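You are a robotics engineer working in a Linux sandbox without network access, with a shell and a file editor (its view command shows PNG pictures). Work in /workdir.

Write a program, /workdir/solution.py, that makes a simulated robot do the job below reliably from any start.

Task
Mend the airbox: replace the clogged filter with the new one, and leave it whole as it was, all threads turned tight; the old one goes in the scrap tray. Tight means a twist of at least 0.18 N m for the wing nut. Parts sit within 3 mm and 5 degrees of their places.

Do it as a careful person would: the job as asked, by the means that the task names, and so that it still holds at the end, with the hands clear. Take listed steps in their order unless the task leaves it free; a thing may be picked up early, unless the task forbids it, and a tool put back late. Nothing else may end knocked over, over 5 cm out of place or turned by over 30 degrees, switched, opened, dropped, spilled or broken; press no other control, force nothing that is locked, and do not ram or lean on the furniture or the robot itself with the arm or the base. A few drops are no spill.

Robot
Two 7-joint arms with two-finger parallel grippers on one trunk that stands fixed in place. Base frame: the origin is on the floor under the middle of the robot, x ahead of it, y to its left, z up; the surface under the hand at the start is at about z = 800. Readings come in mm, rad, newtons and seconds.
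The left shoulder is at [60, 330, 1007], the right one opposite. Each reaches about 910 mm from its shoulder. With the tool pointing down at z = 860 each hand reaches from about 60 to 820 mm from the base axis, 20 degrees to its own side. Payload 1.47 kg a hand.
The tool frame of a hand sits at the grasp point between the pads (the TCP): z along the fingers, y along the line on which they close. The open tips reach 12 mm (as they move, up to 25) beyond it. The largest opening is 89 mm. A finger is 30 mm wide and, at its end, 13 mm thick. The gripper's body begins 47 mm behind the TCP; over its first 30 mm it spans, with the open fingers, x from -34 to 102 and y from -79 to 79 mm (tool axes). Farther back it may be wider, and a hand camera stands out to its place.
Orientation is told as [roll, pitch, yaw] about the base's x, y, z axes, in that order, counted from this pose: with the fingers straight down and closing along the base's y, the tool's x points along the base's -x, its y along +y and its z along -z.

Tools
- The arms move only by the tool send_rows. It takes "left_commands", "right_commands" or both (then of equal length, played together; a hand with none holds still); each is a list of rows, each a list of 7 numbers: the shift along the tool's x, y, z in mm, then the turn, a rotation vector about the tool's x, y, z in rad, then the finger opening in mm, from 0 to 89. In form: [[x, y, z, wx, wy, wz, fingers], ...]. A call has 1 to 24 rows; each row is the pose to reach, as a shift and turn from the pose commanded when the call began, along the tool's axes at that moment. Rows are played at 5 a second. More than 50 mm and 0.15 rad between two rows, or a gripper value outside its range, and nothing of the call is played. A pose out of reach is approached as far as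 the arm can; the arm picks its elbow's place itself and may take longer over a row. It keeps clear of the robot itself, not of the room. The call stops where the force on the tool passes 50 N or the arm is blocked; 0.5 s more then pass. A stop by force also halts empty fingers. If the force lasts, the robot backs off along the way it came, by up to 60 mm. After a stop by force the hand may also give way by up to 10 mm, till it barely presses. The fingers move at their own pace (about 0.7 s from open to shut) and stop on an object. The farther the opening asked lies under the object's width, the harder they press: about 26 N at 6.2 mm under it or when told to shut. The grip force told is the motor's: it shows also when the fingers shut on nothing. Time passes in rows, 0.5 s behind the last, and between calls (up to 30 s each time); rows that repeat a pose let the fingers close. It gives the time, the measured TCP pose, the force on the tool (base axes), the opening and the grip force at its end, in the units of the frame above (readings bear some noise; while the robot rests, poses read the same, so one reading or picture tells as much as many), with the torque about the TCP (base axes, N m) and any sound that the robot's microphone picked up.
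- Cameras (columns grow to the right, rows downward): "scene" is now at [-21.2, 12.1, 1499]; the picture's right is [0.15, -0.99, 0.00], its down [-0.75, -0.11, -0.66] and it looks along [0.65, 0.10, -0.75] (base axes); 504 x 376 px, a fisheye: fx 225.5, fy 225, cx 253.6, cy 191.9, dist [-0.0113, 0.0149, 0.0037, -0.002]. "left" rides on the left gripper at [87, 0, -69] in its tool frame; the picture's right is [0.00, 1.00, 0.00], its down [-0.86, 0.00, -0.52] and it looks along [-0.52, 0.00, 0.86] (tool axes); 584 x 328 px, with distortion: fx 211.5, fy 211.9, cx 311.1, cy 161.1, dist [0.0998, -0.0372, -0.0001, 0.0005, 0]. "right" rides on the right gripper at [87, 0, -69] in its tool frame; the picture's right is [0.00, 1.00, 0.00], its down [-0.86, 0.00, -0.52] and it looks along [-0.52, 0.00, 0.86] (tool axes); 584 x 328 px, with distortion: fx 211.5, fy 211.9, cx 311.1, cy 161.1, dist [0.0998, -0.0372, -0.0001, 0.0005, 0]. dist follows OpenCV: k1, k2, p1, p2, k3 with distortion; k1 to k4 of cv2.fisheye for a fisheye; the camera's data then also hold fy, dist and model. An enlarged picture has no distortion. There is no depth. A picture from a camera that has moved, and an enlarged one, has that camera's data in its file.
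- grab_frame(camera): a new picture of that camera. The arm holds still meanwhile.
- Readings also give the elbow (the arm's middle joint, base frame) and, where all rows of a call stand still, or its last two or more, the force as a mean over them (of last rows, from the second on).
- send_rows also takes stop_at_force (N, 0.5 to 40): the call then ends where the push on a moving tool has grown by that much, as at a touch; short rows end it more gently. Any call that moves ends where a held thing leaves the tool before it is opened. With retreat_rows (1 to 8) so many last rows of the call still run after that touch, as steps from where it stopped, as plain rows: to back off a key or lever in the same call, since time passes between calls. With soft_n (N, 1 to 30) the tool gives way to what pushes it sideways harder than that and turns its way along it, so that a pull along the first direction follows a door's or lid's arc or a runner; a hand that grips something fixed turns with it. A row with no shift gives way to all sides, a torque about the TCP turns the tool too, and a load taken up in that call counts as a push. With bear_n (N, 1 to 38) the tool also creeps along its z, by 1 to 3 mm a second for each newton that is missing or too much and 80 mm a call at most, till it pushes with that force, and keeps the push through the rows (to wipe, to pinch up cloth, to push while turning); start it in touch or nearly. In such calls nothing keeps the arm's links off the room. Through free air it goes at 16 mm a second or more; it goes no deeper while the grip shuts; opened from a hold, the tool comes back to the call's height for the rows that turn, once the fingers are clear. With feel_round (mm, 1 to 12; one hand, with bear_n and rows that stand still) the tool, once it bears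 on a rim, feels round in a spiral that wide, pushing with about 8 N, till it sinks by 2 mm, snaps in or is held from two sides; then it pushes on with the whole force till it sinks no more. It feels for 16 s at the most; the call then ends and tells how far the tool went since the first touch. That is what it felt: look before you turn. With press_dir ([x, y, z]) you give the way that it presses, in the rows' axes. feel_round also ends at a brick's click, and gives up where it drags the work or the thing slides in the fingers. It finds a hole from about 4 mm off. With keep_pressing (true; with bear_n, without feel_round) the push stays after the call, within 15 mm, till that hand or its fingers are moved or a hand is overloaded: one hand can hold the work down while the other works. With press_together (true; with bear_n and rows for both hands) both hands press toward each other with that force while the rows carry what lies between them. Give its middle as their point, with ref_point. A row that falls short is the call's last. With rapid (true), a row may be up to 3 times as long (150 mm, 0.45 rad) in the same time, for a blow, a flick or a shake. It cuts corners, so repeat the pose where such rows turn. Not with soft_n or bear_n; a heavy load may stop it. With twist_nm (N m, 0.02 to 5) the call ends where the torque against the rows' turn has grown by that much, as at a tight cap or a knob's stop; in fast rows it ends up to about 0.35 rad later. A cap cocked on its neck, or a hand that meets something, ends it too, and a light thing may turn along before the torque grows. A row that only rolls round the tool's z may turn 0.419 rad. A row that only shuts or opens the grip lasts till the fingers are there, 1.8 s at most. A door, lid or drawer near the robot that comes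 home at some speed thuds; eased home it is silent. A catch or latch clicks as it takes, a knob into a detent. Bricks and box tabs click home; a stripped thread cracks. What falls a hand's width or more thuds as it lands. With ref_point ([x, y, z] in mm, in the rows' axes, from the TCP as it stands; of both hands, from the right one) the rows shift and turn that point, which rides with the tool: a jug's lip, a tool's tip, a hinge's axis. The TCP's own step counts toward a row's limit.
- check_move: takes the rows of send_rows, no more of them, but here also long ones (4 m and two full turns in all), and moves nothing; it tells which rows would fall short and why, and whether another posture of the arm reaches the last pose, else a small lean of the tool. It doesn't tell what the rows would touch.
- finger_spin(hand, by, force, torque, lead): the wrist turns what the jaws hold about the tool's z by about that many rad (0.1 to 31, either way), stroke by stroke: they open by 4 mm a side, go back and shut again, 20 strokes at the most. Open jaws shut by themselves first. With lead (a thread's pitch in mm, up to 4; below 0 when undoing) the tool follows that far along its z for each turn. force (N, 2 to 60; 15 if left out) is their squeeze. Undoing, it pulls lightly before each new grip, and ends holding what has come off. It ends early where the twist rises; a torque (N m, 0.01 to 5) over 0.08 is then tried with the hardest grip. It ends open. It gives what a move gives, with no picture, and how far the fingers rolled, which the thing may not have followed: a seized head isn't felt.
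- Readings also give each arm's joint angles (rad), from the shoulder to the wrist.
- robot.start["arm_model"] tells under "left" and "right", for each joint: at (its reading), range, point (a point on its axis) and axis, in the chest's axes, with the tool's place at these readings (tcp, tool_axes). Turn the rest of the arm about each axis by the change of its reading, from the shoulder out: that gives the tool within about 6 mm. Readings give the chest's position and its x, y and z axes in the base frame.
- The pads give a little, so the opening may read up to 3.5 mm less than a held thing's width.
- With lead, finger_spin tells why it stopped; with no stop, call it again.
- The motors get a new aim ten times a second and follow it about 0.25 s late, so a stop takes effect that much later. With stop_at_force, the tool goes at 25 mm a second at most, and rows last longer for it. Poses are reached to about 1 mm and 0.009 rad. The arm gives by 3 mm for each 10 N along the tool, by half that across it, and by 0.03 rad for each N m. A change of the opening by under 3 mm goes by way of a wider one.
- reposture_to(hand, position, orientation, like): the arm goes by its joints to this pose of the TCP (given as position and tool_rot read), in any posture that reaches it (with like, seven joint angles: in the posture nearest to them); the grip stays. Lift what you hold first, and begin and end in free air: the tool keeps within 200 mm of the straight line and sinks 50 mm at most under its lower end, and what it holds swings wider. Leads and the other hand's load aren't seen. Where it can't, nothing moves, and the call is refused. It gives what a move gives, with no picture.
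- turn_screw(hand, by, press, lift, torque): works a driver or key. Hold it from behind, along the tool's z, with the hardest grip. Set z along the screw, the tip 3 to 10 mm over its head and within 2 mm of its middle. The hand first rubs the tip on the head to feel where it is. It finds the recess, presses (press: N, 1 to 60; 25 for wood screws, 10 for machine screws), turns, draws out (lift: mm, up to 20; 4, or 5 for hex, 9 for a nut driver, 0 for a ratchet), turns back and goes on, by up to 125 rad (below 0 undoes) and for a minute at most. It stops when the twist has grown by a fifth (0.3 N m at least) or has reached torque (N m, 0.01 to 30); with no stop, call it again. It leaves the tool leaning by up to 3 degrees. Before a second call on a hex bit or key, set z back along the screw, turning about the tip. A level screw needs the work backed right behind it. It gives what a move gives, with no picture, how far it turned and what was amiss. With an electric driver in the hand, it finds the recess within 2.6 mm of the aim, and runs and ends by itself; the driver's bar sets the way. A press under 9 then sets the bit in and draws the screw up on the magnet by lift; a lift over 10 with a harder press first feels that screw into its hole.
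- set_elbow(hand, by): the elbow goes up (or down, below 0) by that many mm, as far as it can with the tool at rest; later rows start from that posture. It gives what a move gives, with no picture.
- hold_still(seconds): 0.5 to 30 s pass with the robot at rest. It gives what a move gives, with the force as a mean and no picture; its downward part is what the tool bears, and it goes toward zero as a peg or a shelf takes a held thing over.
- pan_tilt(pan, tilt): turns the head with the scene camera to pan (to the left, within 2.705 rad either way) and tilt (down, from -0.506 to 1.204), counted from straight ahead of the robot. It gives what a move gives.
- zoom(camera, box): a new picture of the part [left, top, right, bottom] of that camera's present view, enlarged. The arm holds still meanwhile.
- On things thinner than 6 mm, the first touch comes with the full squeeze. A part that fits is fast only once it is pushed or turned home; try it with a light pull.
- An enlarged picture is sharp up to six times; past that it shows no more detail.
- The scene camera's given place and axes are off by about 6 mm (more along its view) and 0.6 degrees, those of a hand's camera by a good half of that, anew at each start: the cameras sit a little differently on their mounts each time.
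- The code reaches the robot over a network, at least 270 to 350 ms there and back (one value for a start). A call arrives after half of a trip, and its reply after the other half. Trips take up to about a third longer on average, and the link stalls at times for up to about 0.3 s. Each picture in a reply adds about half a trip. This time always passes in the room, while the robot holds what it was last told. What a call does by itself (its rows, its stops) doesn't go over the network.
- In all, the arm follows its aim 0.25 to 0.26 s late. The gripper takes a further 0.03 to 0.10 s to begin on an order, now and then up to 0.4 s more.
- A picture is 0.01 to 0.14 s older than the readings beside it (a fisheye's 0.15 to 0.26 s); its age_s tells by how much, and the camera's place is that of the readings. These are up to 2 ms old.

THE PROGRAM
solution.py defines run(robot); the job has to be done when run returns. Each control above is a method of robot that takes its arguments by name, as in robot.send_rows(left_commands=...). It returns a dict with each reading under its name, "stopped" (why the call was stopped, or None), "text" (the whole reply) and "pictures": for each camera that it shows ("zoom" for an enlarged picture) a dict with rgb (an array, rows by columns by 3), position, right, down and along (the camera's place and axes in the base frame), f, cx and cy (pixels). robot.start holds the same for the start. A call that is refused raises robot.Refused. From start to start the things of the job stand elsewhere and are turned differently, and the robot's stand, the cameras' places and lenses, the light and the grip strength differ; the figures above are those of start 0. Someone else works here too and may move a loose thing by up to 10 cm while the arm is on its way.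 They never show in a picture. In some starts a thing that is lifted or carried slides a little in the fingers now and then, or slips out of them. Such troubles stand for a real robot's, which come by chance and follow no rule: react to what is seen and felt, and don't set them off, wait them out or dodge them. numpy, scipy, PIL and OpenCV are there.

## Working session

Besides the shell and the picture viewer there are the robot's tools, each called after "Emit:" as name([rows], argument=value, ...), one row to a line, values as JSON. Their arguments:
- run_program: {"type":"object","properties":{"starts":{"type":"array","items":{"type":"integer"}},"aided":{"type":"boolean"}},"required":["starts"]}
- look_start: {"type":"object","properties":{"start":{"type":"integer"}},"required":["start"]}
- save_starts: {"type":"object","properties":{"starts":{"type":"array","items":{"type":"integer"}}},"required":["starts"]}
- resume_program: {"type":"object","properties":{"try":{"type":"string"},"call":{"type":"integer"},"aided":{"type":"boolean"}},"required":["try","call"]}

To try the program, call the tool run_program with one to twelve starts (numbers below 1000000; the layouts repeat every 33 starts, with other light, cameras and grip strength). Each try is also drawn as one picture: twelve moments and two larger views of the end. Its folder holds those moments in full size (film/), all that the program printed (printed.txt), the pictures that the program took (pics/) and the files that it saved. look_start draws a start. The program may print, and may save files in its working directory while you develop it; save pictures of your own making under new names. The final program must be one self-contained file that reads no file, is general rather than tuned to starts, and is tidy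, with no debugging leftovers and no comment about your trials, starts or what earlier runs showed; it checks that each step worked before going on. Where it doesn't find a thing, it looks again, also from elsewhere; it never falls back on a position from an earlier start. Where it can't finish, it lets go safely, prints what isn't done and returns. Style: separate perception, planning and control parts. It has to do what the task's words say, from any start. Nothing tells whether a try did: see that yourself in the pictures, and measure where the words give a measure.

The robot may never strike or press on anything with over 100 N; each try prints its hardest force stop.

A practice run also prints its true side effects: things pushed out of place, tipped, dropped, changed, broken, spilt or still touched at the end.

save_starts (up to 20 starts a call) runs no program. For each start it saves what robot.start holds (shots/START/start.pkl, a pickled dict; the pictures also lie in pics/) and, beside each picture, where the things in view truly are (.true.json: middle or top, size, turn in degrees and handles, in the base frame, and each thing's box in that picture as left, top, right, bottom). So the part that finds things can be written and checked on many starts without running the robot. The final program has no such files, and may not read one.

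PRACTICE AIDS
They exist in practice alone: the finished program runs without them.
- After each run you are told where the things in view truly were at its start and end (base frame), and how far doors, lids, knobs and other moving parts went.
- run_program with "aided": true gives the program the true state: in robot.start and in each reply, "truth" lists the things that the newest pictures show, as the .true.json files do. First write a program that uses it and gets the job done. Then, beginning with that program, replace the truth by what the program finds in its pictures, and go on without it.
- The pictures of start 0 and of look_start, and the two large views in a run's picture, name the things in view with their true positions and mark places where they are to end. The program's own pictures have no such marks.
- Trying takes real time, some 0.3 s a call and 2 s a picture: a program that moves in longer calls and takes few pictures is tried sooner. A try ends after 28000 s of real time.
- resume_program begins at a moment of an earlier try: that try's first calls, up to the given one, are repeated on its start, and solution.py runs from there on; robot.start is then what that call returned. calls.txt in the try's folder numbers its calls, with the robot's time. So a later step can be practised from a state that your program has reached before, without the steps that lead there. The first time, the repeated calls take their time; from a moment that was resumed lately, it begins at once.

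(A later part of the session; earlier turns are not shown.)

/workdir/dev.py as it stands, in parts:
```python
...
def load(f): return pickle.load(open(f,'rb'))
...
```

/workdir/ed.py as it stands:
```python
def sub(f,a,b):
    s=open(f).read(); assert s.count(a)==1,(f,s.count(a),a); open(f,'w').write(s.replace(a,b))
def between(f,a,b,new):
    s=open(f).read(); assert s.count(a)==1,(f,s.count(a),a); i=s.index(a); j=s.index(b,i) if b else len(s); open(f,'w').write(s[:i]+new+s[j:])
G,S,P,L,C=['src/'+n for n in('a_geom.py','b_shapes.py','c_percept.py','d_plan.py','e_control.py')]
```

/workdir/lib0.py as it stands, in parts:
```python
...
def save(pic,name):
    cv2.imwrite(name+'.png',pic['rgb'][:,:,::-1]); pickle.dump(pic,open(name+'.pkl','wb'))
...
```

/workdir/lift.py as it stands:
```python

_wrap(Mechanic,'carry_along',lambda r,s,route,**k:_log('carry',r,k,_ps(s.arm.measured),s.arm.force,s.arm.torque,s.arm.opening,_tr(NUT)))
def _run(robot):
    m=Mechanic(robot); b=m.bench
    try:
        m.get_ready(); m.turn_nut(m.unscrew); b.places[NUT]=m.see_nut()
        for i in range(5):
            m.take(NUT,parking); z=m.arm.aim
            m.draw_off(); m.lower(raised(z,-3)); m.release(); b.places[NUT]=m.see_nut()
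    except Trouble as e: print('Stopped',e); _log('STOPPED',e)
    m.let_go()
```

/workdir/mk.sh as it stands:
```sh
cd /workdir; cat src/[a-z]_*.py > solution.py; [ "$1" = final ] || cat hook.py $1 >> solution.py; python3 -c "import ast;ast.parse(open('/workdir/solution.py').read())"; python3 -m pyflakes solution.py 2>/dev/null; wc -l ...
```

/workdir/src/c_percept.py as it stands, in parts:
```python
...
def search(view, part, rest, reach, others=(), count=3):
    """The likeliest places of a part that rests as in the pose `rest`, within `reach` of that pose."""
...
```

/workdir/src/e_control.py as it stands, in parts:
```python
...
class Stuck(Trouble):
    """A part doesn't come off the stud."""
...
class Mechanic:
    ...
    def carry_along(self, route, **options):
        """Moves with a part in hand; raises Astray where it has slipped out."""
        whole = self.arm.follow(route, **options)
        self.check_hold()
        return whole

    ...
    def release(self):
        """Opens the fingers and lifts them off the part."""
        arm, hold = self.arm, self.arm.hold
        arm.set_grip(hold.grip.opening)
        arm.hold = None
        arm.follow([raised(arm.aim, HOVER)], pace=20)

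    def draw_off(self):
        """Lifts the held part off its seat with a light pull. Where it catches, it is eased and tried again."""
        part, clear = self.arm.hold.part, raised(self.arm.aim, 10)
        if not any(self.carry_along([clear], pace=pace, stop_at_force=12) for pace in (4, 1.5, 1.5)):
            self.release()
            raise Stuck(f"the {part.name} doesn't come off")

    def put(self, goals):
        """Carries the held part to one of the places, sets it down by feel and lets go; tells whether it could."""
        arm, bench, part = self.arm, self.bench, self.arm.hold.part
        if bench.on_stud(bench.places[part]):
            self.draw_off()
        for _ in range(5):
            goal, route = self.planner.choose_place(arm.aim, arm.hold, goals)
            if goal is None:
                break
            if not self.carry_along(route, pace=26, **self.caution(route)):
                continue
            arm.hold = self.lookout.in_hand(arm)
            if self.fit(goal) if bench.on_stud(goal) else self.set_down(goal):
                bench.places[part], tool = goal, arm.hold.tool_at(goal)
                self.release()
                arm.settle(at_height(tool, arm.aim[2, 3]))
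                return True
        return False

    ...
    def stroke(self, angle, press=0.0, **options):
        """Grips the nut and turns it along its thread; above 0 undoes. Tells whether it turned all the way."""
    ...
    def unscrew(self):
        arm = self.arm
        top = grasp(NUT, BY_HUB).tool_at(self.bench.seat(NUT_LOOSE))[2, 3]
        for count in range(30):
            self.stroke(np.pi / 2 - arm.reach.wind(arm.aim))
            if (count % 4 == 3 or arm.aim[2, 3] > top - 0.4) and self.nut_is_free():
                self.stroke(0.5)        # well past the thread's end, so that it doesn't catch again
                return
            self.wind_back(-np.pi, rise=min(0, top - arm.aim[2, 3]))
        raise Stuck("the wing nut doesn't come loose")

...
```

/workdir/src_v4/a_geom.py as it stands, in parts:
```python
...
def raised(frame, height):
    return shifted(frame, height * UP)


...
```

```bash
cd /workdir; for d in runs/037_start*; do echo $d; awk '$1>=95' $d/log.txt | grep -E "carry|TOOK|stroke|free|EXC" | sed -E 's/ q \[.*//; s/ +/ /g' | cut -c1-190; done
```

```text
runs/037_start12
 95 222.5 stroke 3.14 z 941.0 True open 14.9 F [ 0.6 0.8 -0.5] T 0.01 TRUE[370 350 914 y-102 t0]@95
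 97 225.1 free False
 99 231.9 stroke 3.14 z 941.5 True open 14.7 F [ 1.3 -0.2 -1. ] T -0.01 TRUE[370 350 914 y78 t0]@99
101 234.6 free True
102 236.4 stroke 0.50 z 941.6 True open 14.7 F [-0.3 0.1 -0.3] T 0.04 TRUE[370 350 915 y106 t0]@102
116 264.6 TOOK wing nut g0 tilt 0 wind -1.4 stretch 0.46 open 15.0 F [-1.5 -0.8 0. ]
117 266.1 carry True {'pace': 4, 'stop_at_force': 12} [370.3 351.1 951.2 y-74 t179.8] [-0.8 -1. -0.4] [-0.01 0.02 0. ] 15.0 TRUE[371 350 924 y106 t0]@117
133 295.6 TOOK wing nut g0 tilt 0 wind -1.4 stretch 0.46 open 14.6 F [-1.3 -0.5 -1. ]
134 297.1 carry False {'pace': 4, 'stop_at_force': 12} [370.7 351.1 946.0 y-74 t179.6] [-1.6 0. 7.8] [-0.02 0.07 -0.03] 15.3 TRUE[371 350 919 y108 t2]@134
135 298.7 carry True {'pace': 1.5, 'stop_at_force': 12} [369.8 350.1 946.5 y-74 t179.4] [-0.4 -0.5 0.2] [ 0.04 -0.02 0.01] 15.3 TRUE[370 350 920 y108 t2]@135
151 328.7 TOOK wing nut g0 tilt 0 wind -1.3 stretch 0.46 open 14.7 F [-1.7 -1.3 -0.1]
152 330.2 carry True {'pace': 4, 'stop_at_force': 12} [369.1 350.1 950.4 y-72 t179.8] [-0.3 0.4 -0.6] [ 0. -0.02 0. ] 14.7 TRUE[371 350 924 y108 t0]@152
168 359.7 TOOK wing nut g0 tilt 0 wind -1.3 stretch 0.46 open 14.8 F [-1. -0.2 0.1]
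169 361.2 carry False {'pace': 4, 'stop_at_force': 12} [370.3 350.2 946.7 y-72 t179.7] [-2.6 -1.1 9.1] [-0.02 0.12 0.02] 15.1 TRUE[371 350 919 y109 t2]@169
170 362.7 carry True {'pace': 1.5, 'stop_at_force': 12} [371.1 351.0 945.2 y-72 t179.6] [ 0. -0.6 0.2] [ 0. -0.02 0.04] 14.6 TRUE[370 350 918 y110 t1]@170
186 392.0 TOOK wing nut g0 tilt 0 wind -1.3 stretch 0.46 open 14.8 F [0. 0.1 0.1]
187 393.4 carry True {'pace': 4, 'stop_at_force': 12} [370.7 351.8 951.5 y-70 t179.8] [ 0.4 -0.9 -0.8] [ 0.01 -0.01 0. ] 14.8 TRUE[370 351 924 y110 t0]@187
runs/037_start131
 95 223.9 stroke 3.14 z 941.0 True open 15.0 F [-0.6 1.4 0.2] T 0.05 TRUE[370 350 914 y-95 t0]@95
 97 226.7 free False
 99 233.3 stroke 3.14 z 941.5 True open 14.7 F [0.6 0.2 0.5] T 0.0 TRUE[370 350 914 y85 t0]@99
101 236.1 free True
102 238.0 stroke 0.50 z 941.6 True open 14.7 F [ 0.1 0.9 -0.4] T -0.01 TRUE[370 350 915 y114 t0]@102
116 266.9 TOOK wing nut g0 tilt 0 wind -1.2 stretch 0.46 open 14.8 F [ 0.4 0.5 -0.1]
117 268.4 carry True {'pace': 4, 'stop_at_force': 12} [370.9 350.1 950.8 y-68 t179.8] [-0.2 0. -0.2] [-0.01 0. 0.01] 14.8 TRUE[370 350 923 y113 t0]@117
133 298.9 TOOK wing nut g0 tilt 0 wind -1.2 stretch 0.46 open 15.0 F [-0.8 0.1 0.7]
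134 300.5 carry False {'pace': 4, 'stop_at_force': 12} [371.6 349.5 946.9 y-66 t179.7] [-2.3 -0.6 6.6] [-0.03 0.1 0.07] 15.2 TRUE[371 350 918 y116 t4]@134
135 302.0 carry True {'pace': 1.5, 'stop_at_force': 12} [368.8 350.5 945.5 y-66 t179.8] [ 4.6 -2.1 -2.3] [-0.02 -0.12 -0.06] 15.2 TRUE[370 350 918 y116 t4]@135
151 333.7 TOOK wing nut g0 tilt 10 wind 2.0 stretch 0.49 open 15.0 F [-1.3 0.1 0.7]
152 335.2 carry False {'pace': 4, 'stop_at_force': 12} [369.2 351.4 944.5 y117 t170.0] [ 3. -0.6 -0.2] [-0.01 -0.07 0.01] 15.0 TRUE[370 350 914 y119 t0]@152
153 337.3 carry True {'pace': 1.5, 'stop_at_force': 12} [370.1 350.2 951.5 y117 t169.9] [ 0.2 -0.2 -0.2] [0.04 0.02 0.03] 15.0 TRUE[370 349 923 y119 t0]@153
169 369.3 TOOK wing nut g0 tilt 10 wind 2.0 stretch 0.49 open 14.7 F [-2.5 -1.6 1.2]
170 370.8 carry False {'pace': 4, 'stop_at_force': 12} [370.5 350.1 942.9 y117 t169.9] [-0.7 -0.7 -0.1] [-0.01 -0.06 0.03] 15.3 TRUE[370 350 913 y120 t6]@170
171 373.1 carry True {'pace': 1.5, 'stop_at_force': 12} [369.6 351.4 954.0 y117 t169.9] [-0.4 -0.5 -1. ] [-0.01 -0.02 -0.02] 15.3 TRUE[370 350 924 y119 t6]@171
187 404.4 TOOK wing nut g0 tilt 10 wind -1.1 stretch 0.43 open 15.1 F [-2.1 -1.5 0. ]
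188 405.9 carry False {'pace': 4, 'stop_at_force': 12} [371.5 348.8 949.0 y-60 t169.7] [-0.5 -1.8 8.7] [-0.06 0.06 0.05] 15.2 TRUE[372 349 918 y122 t6]@188
189 407.5 carry True {'pace': 1.5, 'stop_at_force': 12} [370.4 349.5 947.9 y-60 t170.2] [ 0.5 -1.1 -0.4] [ 0.01 -0.04 0. ] 15.2 TRUE[370 350 917 y122 t6]@189
```

```bash
cd /workdir && python3 - <<'E'
from ed import *
between(C,'    def draw_off(self):','    def put(self, goals):','''    def draw_off(self):
        """Lifts the held part off its seat with a light pull: slowly, for the nut may wedge on the stud."""
        arm, part = self.arm, self.arm.hold.part
        if not any(self.carry_along([raised(arm.aim, 12)], pace=1.5, stop_at_force=12) for _ in range(3)):
            self.release()
            raise Stuck(f"the {part.name} doesn't come off")

''')
E
sed -i 's/range(5)/range(6)/' lift.py; bash mk.sh lift.py
```

```text
1897 solution.py
```

Emit:
run_program(starts=[131,12], aided=true)

```text
start 131: the program ran to its end; ended at 442 s after 211 calls; force stops 0; side effects: none; picture: runs/038_start131/film.png
truly, at the start (base frame, mm): new filter middle [452.0, 553.0, 829.0], turned 168.0 degrees; grey airbox cover middle [370.0, 350.0, 870.0], turned -90.0 degrees; wing nut middle [370.0, 350.0, 917.0], turned -90.0 degrees; scrap tray top [440.0, 173.0, 804.0], turned -103.0 degrees; scrap tray middle [440.0, 173.0, 815.0], turned -103.0 degrees; bolt dish middle [620.0, 555.0, 821.0], turned -90.0 degrees; cover bolt middle [746.0, 357.0, 938.0], turned -90.0 degrees
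truly, at the end (base frame, mm): new filter middle [452.0, 553.0, 829.0], turned 168.0 degrees; grey airbox cover middle [370.0, 350.0, 870.0], turned -90.0 degrees; wing nut middle [370.0, 350.0, 923.0], turned 106.0 degrees; scrap tray top [440.0, 173.0, 804.0], turned -103.0 degrees; scrap tray middle [440.0, 173.0, 815.0], turned -103.0 degrees
truly, parts that move: gear selector star turns from 0 (shut) to 216 (open) degrees: 0 at the start, 0 to 0 on the way, 0 at the end; crankshaft turns from 0 (shut) to 360 (open) degrees: 0 at the start, 0 to 0 on the way, 0 at the end; right carton flap turns from 0 (shut) to 190 (open) degrees: -0 at the start, -0 to -0 on the way, -0 at the end

start 12: the program ran to its end; ended at 432 s after 211 calls; force stops 0; side effects: none; picture: runs/038_start12/film.png
truly, at the start (base frame, mm): new filter middle [572.0, 433.0, 829.0], turned 90.0 degrees; grey airbox cover middle [370.0, 350.0, 870.0], turned -90.0 degrees; wing nut middle [370.0, 350.0, 917.0], turned -90.0 degrees; scrap tray top [388.0, 156.0, 804.0], turned -112.0 degrees; scrap tray middle [388.0, 156.0, 815.0], turned -112.0 degrees; bolt dish middle [620.0, 555.0, 821.0], turned -90.0 degrees; cover bolt middle [745.0, 357.0, 938.0], turned -90.0 degrees; cover bolt middle [740.0, 220.0, 938.0], turned -90.0 degrees; spanner middle [680.0, 40.0, 804.0], turned 2.0 degrees; spanner middle [680.0, 85.0, 803.0], turned 2.0 degrees; gear selector star middle [762.0, 260.0, 913.0], turned to 0.0 degrees (shut 0.0, open 216.0)
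truly, at the end (base frame, mm): new filter middle [572.0, 433.0, 829.0], turned 90.0 degrees; grey airbox cover middle [370.0, 350.0, 870.0], turned -90.0 degrees; wing nut middle [370.0, 350.0, 923.0], turned 106.0 degrees; scrap tray top [388.0, 156.0, 804.0], turned -112.0 degrees; scrap tray middle [388.0, 156.0, 815.0], turned -112.0 degrees
truly, parts that move: gear selector star turns from 0 (shut) to 216 (open) degrees: 0 at the start, 0 to 0 on the way, 0 at the end; crankshaft turns from 0 (shut) to 360 (open) degrees: 0 at the start, 0 to 0 on the way, 0 at the end; main shaft turns from 0 (shut) to 360 (open) degrees: 0 at the start, 0 to 0 on the way, 0 at the end; right carton flap turns from 0 (shut) to 190 (open) degrees: -0 at the start, -0 to -0 on the way, -0 at the end
```

```bash
cd /workdir; for d in runs/038_start*; do echo $d; awk '$1>=103' $d/log.txt | grep -E "carry|TOOK|stroke|free|EXC" | sed -E 's/ q \[.*//; s/ +/ /g; s/\{.*\}//' | cut -c1-170; done
```

```text
runs/038_start12
116 264.2 TOOK wing nut g0 tilt 0 wind -1.3 stretch 0.46 open 14.9 F [-1.1 -0.8 -0.3]
117 266.7 carry True  [368.9 351.0 952.4 y-73 t179.8] [ 0.2 -0.2 -0.1] [-0.01 -0.02 -0.04] 14.9 TRUE[370 350 926 y106 t0]@117
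133 294.0 TOOK wing nut g0 tilt 0 wind -1.4 stretch 0.46 open 14.5 F [-0.7 0.5 1.1]
134 296.4 carry True  [370.7 349.6 952.4 y-75 t179.9] [-0.2 0.6 0.7] [0.02 0.02 0.01] 14.5 TRUE[370 350 926 y106 t0]@134
150 325.9 TOOK wing nut g0 tilt 0 wind -1.4 stretch 0.46 open 14.9 F [ 0.6 0.1 -0.6]
151 328.4 carry True  [370.3 350.9 952.9 y-75 t179.9] [ 0.3 0.1 -0.1] [-0.02 -0.01 -0.03] 14.9 TRUE[370 350 925 y106 t0]@151
167 355.4 TOOK wing nut g0 tilt 0 wind -1.4 stretch 0.46 open 14.9 F [-0.9 -0.8 0.4]
168 357.9 carry True  [372.0 349.3 952.4 y-74 t179.9] [-0.4 -0.4 0.2] [0.04 0.02 0. ] 14.9 TRUE[371 351 925 y106 t0]@168
184 384.9 TOOK wing nut g0 tilt 0 wind -1.4 stretch 0.46 open 14.7 F [-1.8 -0.1 0.4]
185 387.4 carry True  [370.6 349.3 954.0 y-74 t179.7] [-0.7 -0.3 -0.1] [0.01 0. 0.01] 14.7 TRUE[370 350 926 y106 t0]@185
201 415.2 TOOK wing nut g0 tilt 0 wind -1.4 stretch 0.46 open 14.6 F [-1.8 -0.7 0.5]
202 417.7 carry True  [369.9 350.7 953.1 y-74 t179.9] [-0.3 0.2 0.1] [0. 0.01 0.01] 14.6 TRUE[370 350 926 y106 t0]@202
runs/038_start131
116 269.5 TOOK wing nut g0 tilt 0 wind -1.4 stretch 0.46 open 15.0 F [ 0. -0.1 -0.1]
117 272.0 carry True  [371.6 349.5 953.2 y-74 t179.9] [-0.2 0. -0.2] [-0.01 0. 0.01] 15.0 TRUE[370 351 926 y106 t0]@117
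133 300.4 TOOK wing nut g0 tilt 0 wind -1.4 stretch 0.46 open 14.9 F [-2. 1.7 1.3]
134 303.0 carry True  [370.9 348.7 953.2 y-75 t179.9] [ 0.7 -0.2 0. ] [-0.02 0.01 0.01] 14.9 TRUE[370 349 927 y105 t0]@134
150 333.6 TOOK wing nut g0 tilt 0 wind -1.4 stretch 0.46 open 15.2 F [-1.1 -0.3 1.4]
151 336.1 carry True  [371.1 350.0 951.8 y-75 t179.9] [0.5 0.1 0.7] [ 0.01 -0.01 -0.03] 15.2 TRUE[370 350 926 y106 t0]@151
167 364.5 TOOK wing nut g0 tilt 0 wind -1.4 stretch 0.46 open 14.7 F [1.2 0.3 0.3]
168 366.9 carry True  [370.4 351.2 952.9 y-75 t179.9] [-0.4 0. -0.2] [0.03 0. 0.03] 14.7 TRUE[370 350 926 y106 t0]@168
184 394.1 TOOK wing nut g0 tilt 0 wind -1.4 stretch 0.46 open 14.6 F [-0.3 0.6 -0.2]
185 396.6 carry True  [370.1 349.4 953.5 y-75 t179.9] [-0.3 0.5 -0.6] [ 0.01 0.03 -0.03] 14.6 TRUE[370 350 926 y106 t0]@185
201 424.5 TOOK wing nut g0 tilt 0 wind -1.4 stretch 0.46 open 15.0 F [-0.3 0.9 0.1]
202 427.0 carry True  [370.6 349.2 953.8 y-74 t179.8] [-0.5 0.6 -0.3] [-0.02 -0.02 -0.01] 15.0 TRUE[370 350 926 y106 t0]@202
```

```bash
cd /workdir && python3 - <<'E'
from ed import *
sub(C,'''                self.stroke(0.5)        # well past the thread's end, so that it doesn't catch again
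''','')
E
cat > cy.py <<'E'
import glob,re,sys
for d in sorted(glob.glob('runs/%s_start*'%sys.argv[1])):
    out=[];last=None
    for l in open(d+'/log.txt'):
        m=None
        if 'END' in l: m=re.findall(r'TRUE\[\S+ \S+ (\S+) y(\S+) t',l); m=m[1] if len(m)>1 else None; tag='END'
        elif 'cover' in l or 'survey' in l:
            m=re.search(r'TRUE\[\S+ \S+ (\S+) y(\S+) t',l); m=m and m.groups(); tag=l.split()[2]
        t=re.search(r'TOOK cover g\d tilt (\d+) wind (\S+)',l)
        if t: out.append('<t%s w%s>'%t.groups())
        if 'slipped' in l and 'cover' in l: out.append('SLIP')
        if 'JUMP' in l and 'cover' in l: out.append('JUMP')
        if m and m[1]!=last: out.append('%s:%s@%s'%(tag,m[1],m[0])); last=m[1]
    print(d[5:],' '.join(out))
E
python3 cy.py 034; python3 cy.py 032; python3 cy.py 028
```

```text
034_start123 survey:-135@831 <t10 w0.1> in_hand:-131@804 SLIP <t10 w-0.0>
034_start124 survey:-135@831 <t30 w-0.0> <t30 w0.1> END:-134@831
034_start125 survey:-135@831 <t10 w-0.1> <t10 w0.0> PUT:-131@831 END:-130@831
034_start126 survey:-90@831 <t0 w0.5> <t0 w0.7> END:-89@831
034_start127 survey:-135@831 <t20 w0.1> <t20 w-0.0> END:-134@831
034_start128 survey:-135@831 <t20 w0.1> <t20 w-0.1>
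034_start129 survey:-135@831 <t0 w0.5> JUMP measure:-137@800 <t0 w0.2> END:-136@831
034_start130 survey:-135@831 <t10 w-0.0> <t10 w0.2> END:-134@831
034_start131 survey:-90@831 <t0 w-0.6> JUMP measure:-91@800 <t0 w-0.1> in_hand:-87@902 END:-86@831
034_start132 survey:-135@831
034_start133 survey:-135@831 <t10 w0.0> <t10 w0.2>
034_start134 survey:-135@831 <t10 w0.0> in_hand:-133@889 <t10 w0.2> in_hand:-131@897 END:-130@831
032_start105 survey:-135@831 <t10 w-0.2> <t10 w0.0> END:-134@831
032_start112 survey:-135@831 <t10 w-0.1> <t10 w0.0> END:-134@831
032_start113 survey:-135@831 <t0 w0.8> <t0 w1.1> END:-134@831
032_start114 survey:-135@831 <t0 w-0.3> <t0 w-0.0>
032_start115 survey:-135@831 <t0 w-0.0> <t0 w0.3>
032_start116 survey:-135@831 <t20 w-0.1> <t20 w0.0>
032_start117 survey:-135@831 <t0 w-0.1> <t0 w0.1> END:-134@831
032_start118 survey:-135@831 <t0 w-0.1> <t0 w-0.3> END:-134@831
032_start119 survey:-135@831 <t10 w0.1> <t10 w-0.1> END:-134@831
032_start120 survey:-135@831 <t10 w0.0> JUMP <t30 w0.1> PUT:-133@831
032_start121 survey:-135@831 <t10 w-0.1> <t10 w0.1> END:-134@831
032_start122 survey:-135@831 <t0 w-0.0> <t0 w0.2> END:-134@831
028_start100 survey:-135@831 <t10 w0.0> <t10 w-0.1> END:-134@831
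028_start101 survey:-135@831 <t10 w0.0> <t10 w0.2>
028_start102 survey:-135@831 <t10 w-0.1> <t10 w0.0>
028_start103 survey:-90@831 <t0 w-0.0> in_hand:-93@890 <t0 w0.0>
028_start104 survey:-90@831 <t0 w-0.8> in_hand:18@786 SLIP pin:3@782 <t130 w1.6> in_hand:-70@882 <t80 w0.2> in_hand:-79@890 PUT:-77@800 <t0 w-1.1>
028_start105 survey:-135@831 <t10 w-0.2> <t10 w0.0> SLIP pin:-125@800 <t20 w-0.0> in_hand:-128@903 <t10 w-0.2> in_hand:-129@879 <t10 w0.0>
028_start106 survey:-90@831 <t0 w0.2> <t0 w0.5> END:-89@831
028_start107 survey:-135@831 <t10 w-0.0> <t10 w0.1>
028_start108 survey:-135@831 <t20 w-0.2> <t20 w-0.0>
028_start109 survey:-135@831 <t20 w-0.0> <t20 w-0.1> END:-134@831
028_start110 survey:-135@831 <t10 w-0.1> <t10 w0.0>
028_start111 survey:-90@831 <t0 w-0.1> <t10 w-0.4> END:-89@831
```

```bash
cd /workdir && bash mk.sh final && awk 'length>120' solution.py | wc -l && python3 lint.py final | grep -v "unused local" | head; grep -nE "open\(|pickle|truth|print\(" solution.py; cp solution.py final_v1.py; rm -rf src_v5; cp -r src src_v5
```

```text
1809 solution.py
0
1804:            print(f"Stopped: {trouble}. Not done: {'; '.join(name for name, _ in steps[index:])}.")
1807:        print("The airbox is mended.")
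```

Emit:
run_program(starts=[200,201,202,203,204,205,206,207,208,209,210,211])

```text
start 200: the program ran to its end; ended at 647 s after 314 calls; force stops 0; side effects: none; picture: runs/039_start200/film.png
truly, at the start (base frame, mm): new filter middle [705.0, 102.0, 829.0], turned -152.0 degrees; grey airbox cover middle [544.0, 21.0, 870.0], turned -135.0 degrees; wing nut middle [544.0, 21.0, 917.0], turned -135.0 degrees; scrap tray top [406.0, -138.0, 804.0], turned -166.0 degrees; scrap tray middle [406.0, -138.0, 815.0], turned -166.0 degrees
truly, at the end (base frame, mm): new filter middle [545.0, 21.0, 859.0], turned -160.0 degrees; grey airbox cover middle [545.0, 22.0, 869.0], turned -131.0 degrees; wing nut middle [544.0, 21.0, 917.0], turned 79.0 degrees; clogged filter middle [404.0, -137.0, 833.0], turned -135.0 degrees; scrap tray top [406.0, -138.0, 804.0], turned -166.0 degrees; scrap tray middle [406.0, -138.0, 815.0], turned -166.0 degrees
truly, parts that move: gear selector star turns from 0 (shut) to 216 (open) degrees: 0 at the start, 0 to 0 on the way, 0 at the end; right carton flap turns from 0 (shut) to 190 (open) degrees: -0 at the start, -0 to -0 on the way, -0 at the end; crankshaft turns from 0 (shut) to 360 (open) degrees: 0 at the start, 0 to 0 on the way, 0 at the end; main shaft turns from 0 (shut) to 360 (open) degrees: 0 at the start, 0 to 0 on the way, 0 at the end
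The airbox is mended.

start 201: the program ran to its end; ended at 696 s after 310 calls; force stops 0; side effects: none; picture: runs/039_start201/film.png
truly, at the start (base frame, mm): new filter middle [743.0, 217.0, 829.0], turned -37.0 degrees; grey airbox cover middle [615.0, 92.0, 870.0], turned -135.0 degrees; wing nut middle [615.0, 92.0, 917.0], turned -135.0 degrees; scrap tray top [517.0, -102.0, 804.0], turned -156.0 degrees; scrap tray middle [517.0, -102.0, 815.0], turned -156.0 degrees
truly, at the end (base frame, mm): new filter middle [616.0, 92.0, 859.0], turned -36.0 degrees; grey airbox cover middle [615.0, 91.0, 869.0], turned -73.0 degrees; wing nut middle [615.0, 92.0, 917.0], turned 61.0 degrees; clogged filter middle [516.0, -102.0, 833.0], turned -133.0 degrees; scrap tray top [517.0, -102.0, 804.0], turned -156.0 degrees; scrap tray middle [517.0, -102.0, 815.0], turned -156.0 degrees
truly, parts that move: gear selector star turns from 0 (shut) to 216 (open) degrees: 0 at the start, 0 to 0 on the way, 0 at the end; crankshaft turns from 0 (shut) to 360 (open) degrees: 0 at the start, 0 to 0 on the way, 0 at the end; main shaft turns from 0 (shut) to 360 (open) degrees: 0 at the start, 0 to 0 on the way, 0 at the end
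The airbox is mended.

start 202: the program ran to its end; ended at 674 s after 319 calls; force stops 0; side effects: none; picture: runs/039_start202/film.png
truly, at the start (base frame, mm): new filter middle [622.0, 446.0, 829.0], turned -112.0 degrees; grey airbox cover middle [520.0, 350.0, 870.0], turned -90.0 degrees; wing nut middle [520.0, 350.0, 917.0], turned -90.0 degrees; scrap tray top [614.0, 165.0, 804.0], turned -111.0 degrees; scrap tray middle [614.0, 165.0, 815.0], turned -111.0 degrees
truly, at the end (base frame, mm): new filter middle [520.0, 350.0, 859.0], turned -112.0 degrees; grey airbox cover middle [519.0, 350.0, 869.0], turned -90.0 degrees; wing nut middle [520.0, 350.0, 917.0], turned 132.0 degrees; clogged filter middle [614.0, 165.0, 833.0], turned -90.0 degrees; scrap tray top [614.0, 165.0, 804.0], turned -111.0 degrees; scrap tray middle [614.0, 165.0, 815.0], turned -111.0 degrees
truly, parts that move: gear selector star turns from 0 (shut) to 216 (open) degrees: 0 at the start, 0 to 0 on the way, 0 at the end; crankshaft turns from 0 (shut) to 360 (open) degrees: 0 at the start, 0 to 0 on the way, 0 at the end; right carton flap turns from 0 (shut) to 190 (open) degrees: -0 at the start, -0 to -0 on the way, -0 at the end; main shaft turns from 0 (shut) to 360 (open) degrees: 0 at the start, 0 to 0 on the way, 0 at the end
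The airbox is mended.

start 203: the program ran to its end; ended at 666 s after 319 calls; force stops 0; side effects: none; picture: runs/039_start203/film.png
truly, at the start (base frame, mm): new filter middle [386.0, 476.0, 829.0], turned 58.0 degrees; grey airbox cover middle [370.0, 350.0, 870.0], turned -90.0 degrees; wing nut middle [370.0, 350.0, 917.0], turned -90.0 degrees; scrap tray top [431.0, 198.0, 804.0], turned -75.0 degrees; scrap tray middle [431.0, 198.0, 815.0], turned -75.0 degrees; cover bolt middle [740.0, 220.0, 938.0], turned -90.0 degrees; spanner middle [680.0, 85.0, 803.0], turned 2.0 degrees; spanner middle [680.0, 40.0, 804.0], turned 2.0 degrees; bolt dish middle [620.0, 555.0, 821.0], turned -90.0 degrees; cover bolt middle [745.0, 357.0, 938.0], turned -90.0 degrees
truly, at the end (base frame, mm): new filter middle [369.0, 350.0, 859.0], turned 58.0 degrees; grey airbox cover middle [370.0, 349.0, 869.0], turned -89.0 degrees; wing nut middle [370.0, 350.0, 917.0], turned -124.0 degrees; clogged filter middle [432.0, 198.0, 833.0], turned -84.0 degrees; scrap tray top [431.0, 198.0, 804.0], turned -75.0 degrees; scrap tray middle [431.0, 198.0, 815.0], turned -75.0 degrees
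truly, parts that move: gear selector star turns from 0 (shut) to 216 (open) degrees: 0 at the start, 0 to 0 on the way, 0 at the end; crankshaft turns from 0 (shut) to 360 (open) degrees: 0 at the start, 0 to 0 on the way, 0 at the end; main shaft turns from 0 (shut) to 360 (open) degrees: 0 at the start, 0 to 0 on the way, 0 at the end
The airbox is mended.

start 204: the program ran to its end; ended at 847 s after 369 calls; force stops 0; side effects: none; picture: runs/039_start204/film.png
truly, at the start (base frame, mm): new filter middle [880.0, 203.0, 829.0], turned 177.0 degrees; grey airbox cover middle [651.0, 127.0, 870.0], turned -135.0 degrees; wing nut middle [651.0, 127.0, 917.0], turned -135.0 degrees; scrap tray top [496.0, -27.0, 804.0], turned -121.0 degrees; scrap tray middle [496.0, -27.0, 815.0], turned -121.0 degrees
truly, at the end (base frame, mm): new filter middle [651.0, 128.0, 859.0], turned 177.0 degrees; grey airbox cover middle [650.0, 127.0, 869.0], turned -131.0 degrees; wing nut middle [650.0, 127.0, 917.0], turned -142.0 degrees; clogged filter middle [497.0, -26.0, 833.0], turned -135.0 degrees; scrap tray top [496.0, -27.0, 804.0], turned -121.0 degrees; scrap tray middle [496.0, -27.0, 815.0], turned -121.0 degrees
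truly, parts that move: gear selector star turns from 0 (shut) to 216 (open) degrees: 0 at the start, 0 to 0 on the way, 0 at the end; right carton flap turns from 0 (shut) to 190 (open) degrees: -0 at the start, -0 to -0 on the way, -0 at the end; crankshaft turns from 0 (shut) to 360 (open) degrees: 0 at the start, 0 to 0 on the way, 0 at the end; main shaft turns from 0 (shut) to 360 (open) degrees: 0 at the start, 0 to 0 on the way, 0 at the end
The airbox is mended.

start 205: the program ran to its end; ended at 665 s after 317 calls; force stops 0; side effects: none; picture: runs/039_start205/film.png
truly, at the start (base frame, mm): new filter middle [583.0, 507.0, 829.0], turned 106.0 degrees; grey airbox cover middle [470.0, 450.0, 870.0], turned -90.0 degrees; wing nut middle [470.0, 450.0, 917.0], turned -90.0 degrees; scrap tray top [450.0, 257.0, 804.0], turned -110.0 degrees; scrap tray middle [450.0, 257.0, 815.0], turned -110.0 degrees
truly, at the end (base frame, mm): new filter middle [470.0, 450.0, 859.0], turned 106.0 degrees; grey airbox cover middle [470.0, 450.0, 869.0], turned -89.0 degrees; wing nut middle [470.0, 450.0, 917.0], turned 125.0 degrees; clogged filter middle [450.0, 255.0, 833.0], turned -90.0 degrees; scrap tray top [450.0, 257.0, 804.0], turned -110.0 degrees; scrap tray middle [450.0, 257.0, 815.0], turned -110.0 degrees
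truly, parts that move: gear selector star turns from 0 (shut) to 216 (open) degrees: 0 at the start, 0 to 0 on the way, 0 at the end; crankshaft turns from 0 (shut) to 360 (open) degrees: 0 at the start, 0 to 0 on the way, 0 at the end; main shaft turns from 0 (shut) to 360 (open) degrees: 0 at the start, 0 to 0 on the way, 0 at the end
The airbox is mended.

start 206: the program ran to its end; ended at 1150 s after 486 calls; force stops 0; side effects: none; picture: runs/039_start206/film.png
truly, at the start (base frame, mm): new filter middle [712.0, 156.0, 829.0], turned -95.0 degrees; grey airbox cover middle [580.0, 57.0, 870.0], turned -135.0 degrees; wing nut middle [580.0, 57.0, 917.0], turned -135.0 degrees; scrap tray top [470.0, -119.0, 804.0], turned -121.0 degrees; scrap tray middle [470.0, -119.0, 815.0], turned -121.0 degrees
truly, at the end (base frame, mm): new filter middle [579.0, 57.0, 859.0], turned -95.0 degrees; grey airbox cover middle [580.0, 56.0, 869.0], turned -132.0 degrees; wing nut middle [580.0, 57.0, 917.0], turned -100.0 degrees; clogged filter middle [470.0, -117.0, 833.0], turned -135.0 degrees; scrap tray top [470.0, -119.0, 804.0], turned -121.0 degrees; scrap tray middle [470.0, -119.0, 815.0], turned -121.0 degrees
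truly, parts that move: gear selector star turns from 0 (shut) to 216 (open) degrees: 0 at the start, 0 to 0 on the way, 0 at the end; crankshaft turns from 0 (shut) to 360 (open) degrees: 0 at the start, 0 to 0 on the way, 0 at the end; main shaft turns from 0 (shut) to 360 (open) degrees: 0 at the start, 0 to 0 on the way, 0 at the end
The airbox is mended.

start 207: the program ran to its end; ended at 624 s after 292 calls; force stops 0; side effects: none; picture: runs/039_start207/film.png
truly, at the start (base frame, mm): new filter middle [734.0, 241.0, 829.0], turned 56.0 degrees; grey airbox cover middle [651.0, 127.0, 870.0], turned -135.0 degrees; wing nut middle [651.0, 127.0, 917.0], turned -135.0 degrees; scrap tray top [556.0, -42.0, 804.0], turned -100.0 degrees; scrap tray middle [556.0, -42.0, 815.0], turned -100.0 degrees
truly, at the end (base frame, mm): new filter middle [651.0, 127.0, 859.0], turned 57.0 degrees; grey airbox cover middle [650.0, 127.0, 869.0], turned -134.0 degrees; wing nut middle [651.0, 127.0, 917.0], turned 61.0 degrees; clogged filter middle [556.0, -42.0, 833.0], turned -135.0 degrees; scrap tray top [556.0, -42.0, 804.0], turned -100.0 degrees; scrap tray middle [556.0, -42.0, 815.0], turned -100.0 degrees
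truly, parts that move: gear selector star turns from 0 (shut) to 216 (open) degrees: 0 at the start, 0 to 0 on the way, 0 at the end; crankshaft turns from 0 (shut) to 360 (open) degrees: 0 at the start, 0 to 0 on the way, 0 at the end; main shaft turns from 0 (shut) to 360 (open) degrees: 0 at the start, 0 to 0 on the way, 0 at the end
The airbox is mended.

start 208: the program ran to its end; ended at 635 s after 301 calls; force stops 0; side effects: none; picture: runs/039_start208/film.png
truly, at the start (base frame, mm): new filter middle [632.0, 166.0, 829.0], turned 62.0 degrees; grey airbox cover middle [580.0, 57.0, 870.0], turned -135.0 degrees; wing nut middle [580.0, 57.0, 917.0], turned -135.0 degrees; scrap tray top [527.0, -116.0, 804.0], turned -123.0 degrees; scrap tray middle [527.0, -116.0, 815.0], turned -123.0 degrees
truly, at the end (base frame, mm): new filter middle [580.0, 57.0, 859.0], turned 63.0 degrees; grey airbox cover middle [579.0, 57.0, 869.0], turned -134.0 degrees; wing nut middle [580.0, 57.0, 917.0], turned 60.0 degrees; clogged filter middle [528.0, -117.0, 833.0], turned -135.0 degrees; scrap tray top [527.0, -116.0, 804.0], turned -123.0 degrees; scrap tray middle [527.0, -116.0, 815.0], turned -123.0 degrees
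truly, parts that move: gear selector star turns from 0 (shut) to 216 (open) degrees: 0 at the start, 0 to 0 on the way, 0 at the end; crankshaft turns from 0 (shut) to 360 (open) degrees: 0 at the start, 0 to 0 on the way, 0 at the end; main shaft turns from 0 (shut) to 360 (open) degrees: 0 at the start, 0 to 0 on the way, 0 at the end; right carton flap turns from 0 (shut) to 190 (open) degrees: -0 at the start, -0 to -0 on the way, -0 at the end
The airbox is mended.

start 209: the program ran to its end; ended at 638 s after 294 calls; force stops 0; side effects: none; picture: runs/039_start209/film.png
truly, at the start (base frame, mm): new filter middle [684.0, 217.0, 829.0], turned -62.0 degrees; grey airbox cover middle [615.0, 92.0, 870.0], turned -135.0 degrees; wing nut middle [615.0, 92.0, 917.0], turned -135.0 degrees; scrap tray top [527.0, -69.0, 804.0], turned -152.0 degrees; scrap tray middle [527.0, -69.0, 815.0], turned -152.0 degrees
truly, at the end (base frame, mm): new filter middle [615.0, 91.0, 859.0], turned -62.0 degrees; grey airbox cover middle [615.0, 91.0, 869.0], turned -135.0 degrees; wing nut middle [615.0, 92.0, 917.0], turned 44.0 degrees; clogged filter middle [525.0, -70.0, 833.0], turned -135.0 degrees; scrap tray top [527.0, -69.0, 804.0], turned -152.0 degrees; scrap tray middle [527.0, -69.0, 815.0], turned -152.0 degrees
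truly, parts that move: gear selector star turns from 0 (shut) to 216 (open) degrees: 0 at the start, 0 to 0 on the way, 0 at the end; crankshaft turns from 0 (shut) to 360 (open) degrees: 0 at the start, 0 to 0 on the way, 0 at the end; main shaft turns from 0 (shut) to 360 (open) degrees: 0 at the start, 0 to 0 on the way, 0 at the end
The airbox is mended.

start 210: the program ran to its end; ended at 639 s after 298 calls; force stops 0; side effects: none; picture: runs/039_start210/film.png
truly, at the start (base frame, mm): new filter middle [572.0, 433.0, 829.0], turned 90.0 degrees; grey airbox cover middle [370.0, 350.0, 870.0], turned -90.0 degrees; wing nut middle [370.0, 350.0, 917.0], turned -90.0 degrees; scrap tray top [388.0, 156.0, 804.0], turned -112.0 degrees; scrap tray middle [388.0, 156.0, 815.0], turned -112.0 degrees; bolt dish middle [620.0, 555.0, 821.0], turned -90.0 degrees; spanner middle [680.0, 40.0, 804.0], turned 2.0 degrees; spanner middle [680.0, 85.0, 803.0], turned 2.0 degrees
truly, at the end (base frame, mm): new filter middle [370.0, 350.0, 859.0], turned 90.0 degrees; grey airbox cover middle [370.0, 349.0, 869.0], turned -90.0 degrees; wing nut middle [370.0, 350.0, 917.0], turned -79.0 degrees; clogged filter middle [388.0, 152.0, 833.0], turned -90.0 degrees; scrap tray top [388.0, 156.0, 804.0], turned -112.0 degrees; scrap tray middle [388.0, 156.0, 815.0], turned -112.0 degrees
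truly, parts that move: gear selector star turns from 0 (shut) to 216 (open) degrees: 0 at the start, 0 to 0 on the way, 0 at the end; crankshaft turns from 0 (shut) to 360 (open) degrees: 0 at the start, 0 to 0 on the way, 0 at the end; main shaft turns from 0 (shut) to 360 (open) degrees: 0 at the start, 0 to 0 on the way, 0 at the end; right carton flap turns from 0 (shut) to 190 (open) degrees: -0 at the start, -0 to -0 on the way, -0 at the end
The airbox is mended.

start 211: the program ran to its end; ended at 688 s after 315 calls; force stops 0; side effects: none; picture: runs/039_start211/film.png
truly, at the start (base frame, mm): new filter middle [804.0, 153.0, 829.0], turned 140.0 degrees; grey airbox cover middle [615.0, 92.0, 870.0], turned -135.0 degrees; wing nut middle [615.0, 92.0, 917.0], turned -135.0 degrees; scrap tray top [542.0, -126.0, 804.0], turned -116.0 degrees; scrap tray middle [542.0, -126.0, 815.0], turned -116.0 degrees
truly, at the end (base frame, mm): new filter middle [614.0, 92.0, 859.0], turned 140.0 degrees; grey airbox cover middle [615.0, 92.0, 869.0], turned -130.0 degrees; wing nut middle [615.0, 92.0, 917.0], turned 86.0 degrees; clogged filter middle [544.0, -126.0, 833.0], turned -135.0 degrees; scrap tray top [542.0, -126.0, 804.0], turned -116.0 degrees; scrap tray middle [542.0, -126.0, 815.0], turned -116.0 degrees
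truly, parts that move: gear selector star turns from 0 (shut) to 216 (open) degrees: 0 at the start, 0 to 0 on the way, 0 at the end; right carton flap turns from 0 (shut) to 190 (open) degrees: -0 at the start, -0 to -0 on the way, -0 at the end; crankshaft turns from 0 (shut) to 360 (open) degrees: 0 at the start, 0 to 0 on the way, 0 at the end; main shaft turns from 0 (shut) to 360 (open) degrees: 0 at the start, 0 to 0 on the way, 0 at the end
The airbox is mended.
```

```bash
cd /workdir; ls runs/039_start201/ runs/039_start201/pics | head -120 | tr '\n' ' '; echo; ls shots/3 shots/3/pics 2>/dev/null; python3 -c "
import json,glob
f=glob.glob('shots/3/**/*scene*true.json',recursive=True)[0]
for t in json.load(open(f)) if isinstance(json.load(open(f)),list) else json.load(open(f)).get('things',[]): print(t)
" | cut -c1-500
```

```text
runs/039_start201/: calls.txt film film.png pics printed.txt solution.py  runs/039_start201/pics: 000_left.json 000_left.png 000_right.json 000_right.png 000_scene.json 000_scene.png 007_left.json 007_left.png 008_zoom.json 008_zoom.png 012_left.json 012_left.png 013_zoom.json 013_zoom.png 017_left.json 017_left.png 018_zoom.json 018_zoom.png 022_left.json 022_left.png 023_zoom.json 023_zoom.png 026_left.json 026_left.png 027_zoom.json 027_zoom.png 031_left.json 031_left.png 032_zoom.json 032_zoom.png 036_left.json 036_left.png 037_zoom.json 037_zoom.png 041_left.json 041_left.png 042_zoom.json 042_zoom.png 046_left.json 046_left.png 047_zoom.json 047_zoom.png 051_zoom.json 051_zoom.png 055_zoom.json 055_zoom.png 059_zoom.json 059_zoom.png 063_zoom.json 063_zoom.png 067_zoom.json 067_zoom.png 071_zoom.json 071_zoom.png 074_zoom.json 074_zoom.png 128_zoom.json 128_zoom.png 133_zoom.json 133_zoom.png 137_zoom.json 137_zoom.png 142_zoom.json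 142_zoom.png 150_zoom.json 150_zoom.png 155_zoom.json 155_zoom.png 159_zoom.json 159_zoom.png 166_zoom.json 166_zoom.png 170_zoom.json 170_zoom.png 173_zoom.json 173_zoom.png 177_zoom.json 177_zoom.png 182_zoom.json 182_zoom.png 185_zoom.json 185_zoom.png 193_zoom.json 193_zoom.png 197_zoom.json 197_zoom.png 202_zoom.json 202_zoom.png 206_zoom.json 206_zoom.png 208_zoom.json 208_zoom.png 216_zoom.json 216_zoom.png 220_zoom.json 220_zoom.png 225_zoom.json 225_zoom.png 228_zoom.json 228_zoom.png 237_zoom.json 237_zoom.png 242_zoom.json 242_zoom.png 246_zoom.json 246_zoom.png 249_zoom.json 249_zoom.png 260_zoom.json 260_zoom.png 264_zoom.json 
shots/3:
pics
start.pkl

shots/3/pics:
000_left.json
000_left.png
000_left.true.json
000_right.json
000_right.png
000_right.true.json
000_scene.json
000_scene.png
000_scene.true.json
{'name': 'new filter', 'centre': [743.0, 217.0, 829.0], 'size': [56.0, 56.0, 58.0], 'yaw': -37.0, 'tilt': 0, 'foot_top_z': [800.0, 858.0], 'box': [202, 149, 216, 167]}
{'name': 'grey airbox cover', 'centre': [615.0, 92.0, 870.0], 'size': [84.0, 84.0, 77.0], 'yaw': -135.0, 'tilt': 0, 'foot_top_z': [831.0, 908.0], 'box': [223, 161, 245, 186]}
{'name': 'wing nut', 'centre': [615.0, 92.0, 917.0], 'size': [37.0, 15.0, 18.0], 'yaw': -135.0, 'tilt': 0, 'foot_top_z': [908.0, 926.0]}
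{'name': 'scrap tray', 'top': [517.0, -102.0, 804.0], 'size': [138.0, 118.0], 'yaw': -156.0}
{'name': 'scrap tray', 'centre': [517.0, -102.0, 815.0], 'size': [150.0, 130.0, 30.0], 'yaw': -156.0, 'tilt': 0, 'foot_top_z': [800.0, 830.0], 'box': [260, 182, 305, 222]}
```

View /workdir/runs/039_start201/film.png

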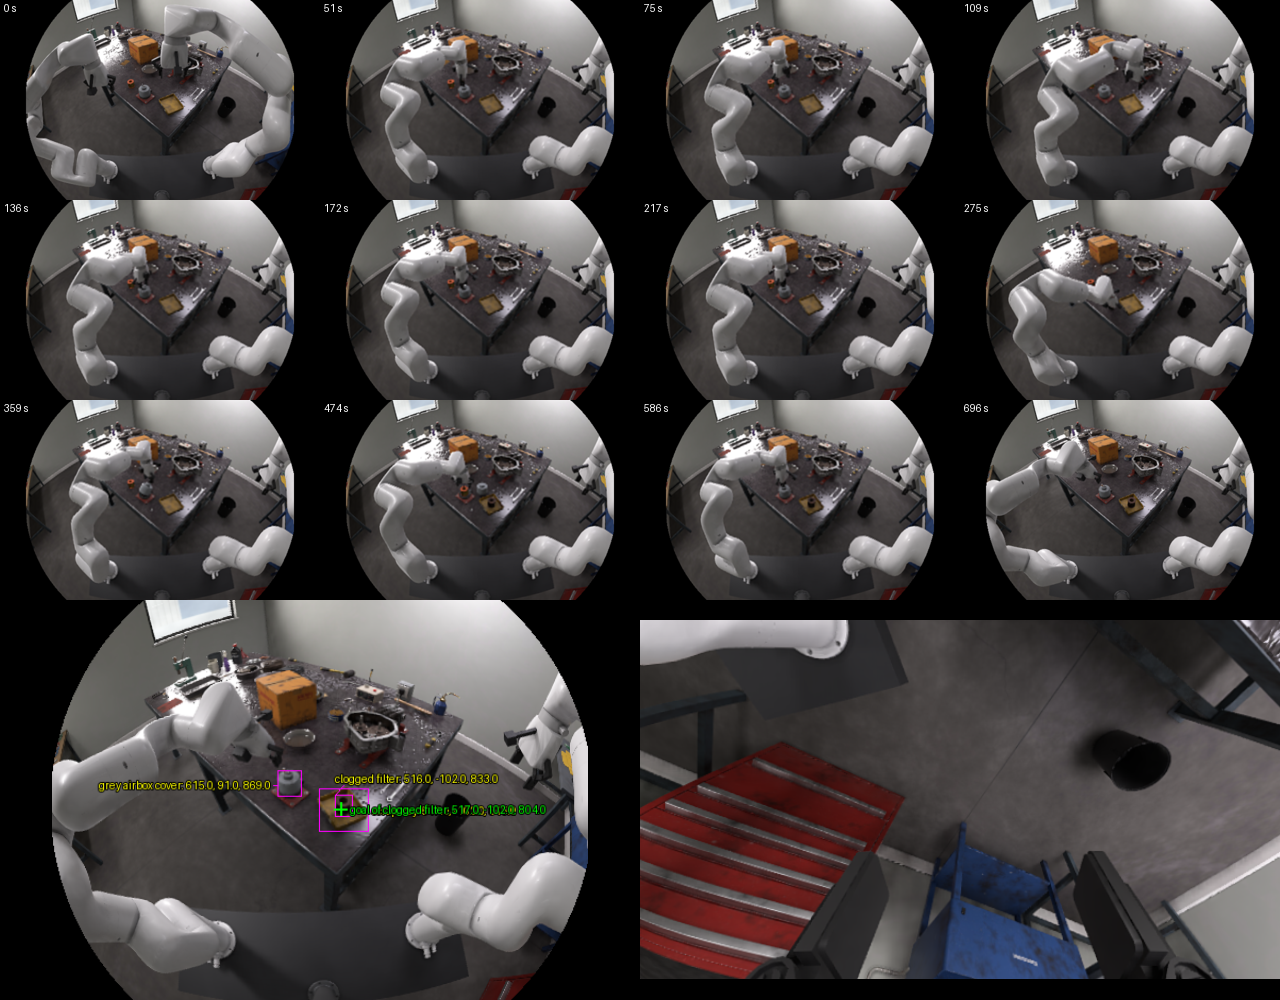

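```bash
cd /workdir && python3 - <<'E'
from PIL import Image,ImageDraw
import glob
d='runs/039_start201/pics/'
z=sorted(glob.glob(d+'*zoom.png'))
print([f[-12:-9] for f in z])
sel=[d+'%03d_zoom.png'%n for n in (13,18,23,27,37,42,133,142,150,155)]+[f for f in z if int(f[-12:-9])>225][::2][:10]
W=Image.new('RGB',(5*300,4*300))
for i,f in enumerate(sel):
    im=Image.open(f).convert('RGB'); im.thumbnail((300,300)); ImageDraw.Draw(im).text((3,3),f[-12:-9],fill=(255,255,0)); W.paste(im,(i%5*300,i//5*300))
W.save('v/a.png')
E
```

```text
['008', '013', '018', '023', '027', '032', '037', '042', '047', '051', '055', '059', '063', '067', '071', '074', '128', '133', '137', '142', '150', '155', '159', '166', '170', '173', '177', '182', '185', '193', '197', '202', '206', '208', '216', '220', '225', '228', '237', '242', '246', '249', '260', '264', '268', '272', '281', '284', '334', '337', '340', '343', '346', '349', '353']
```

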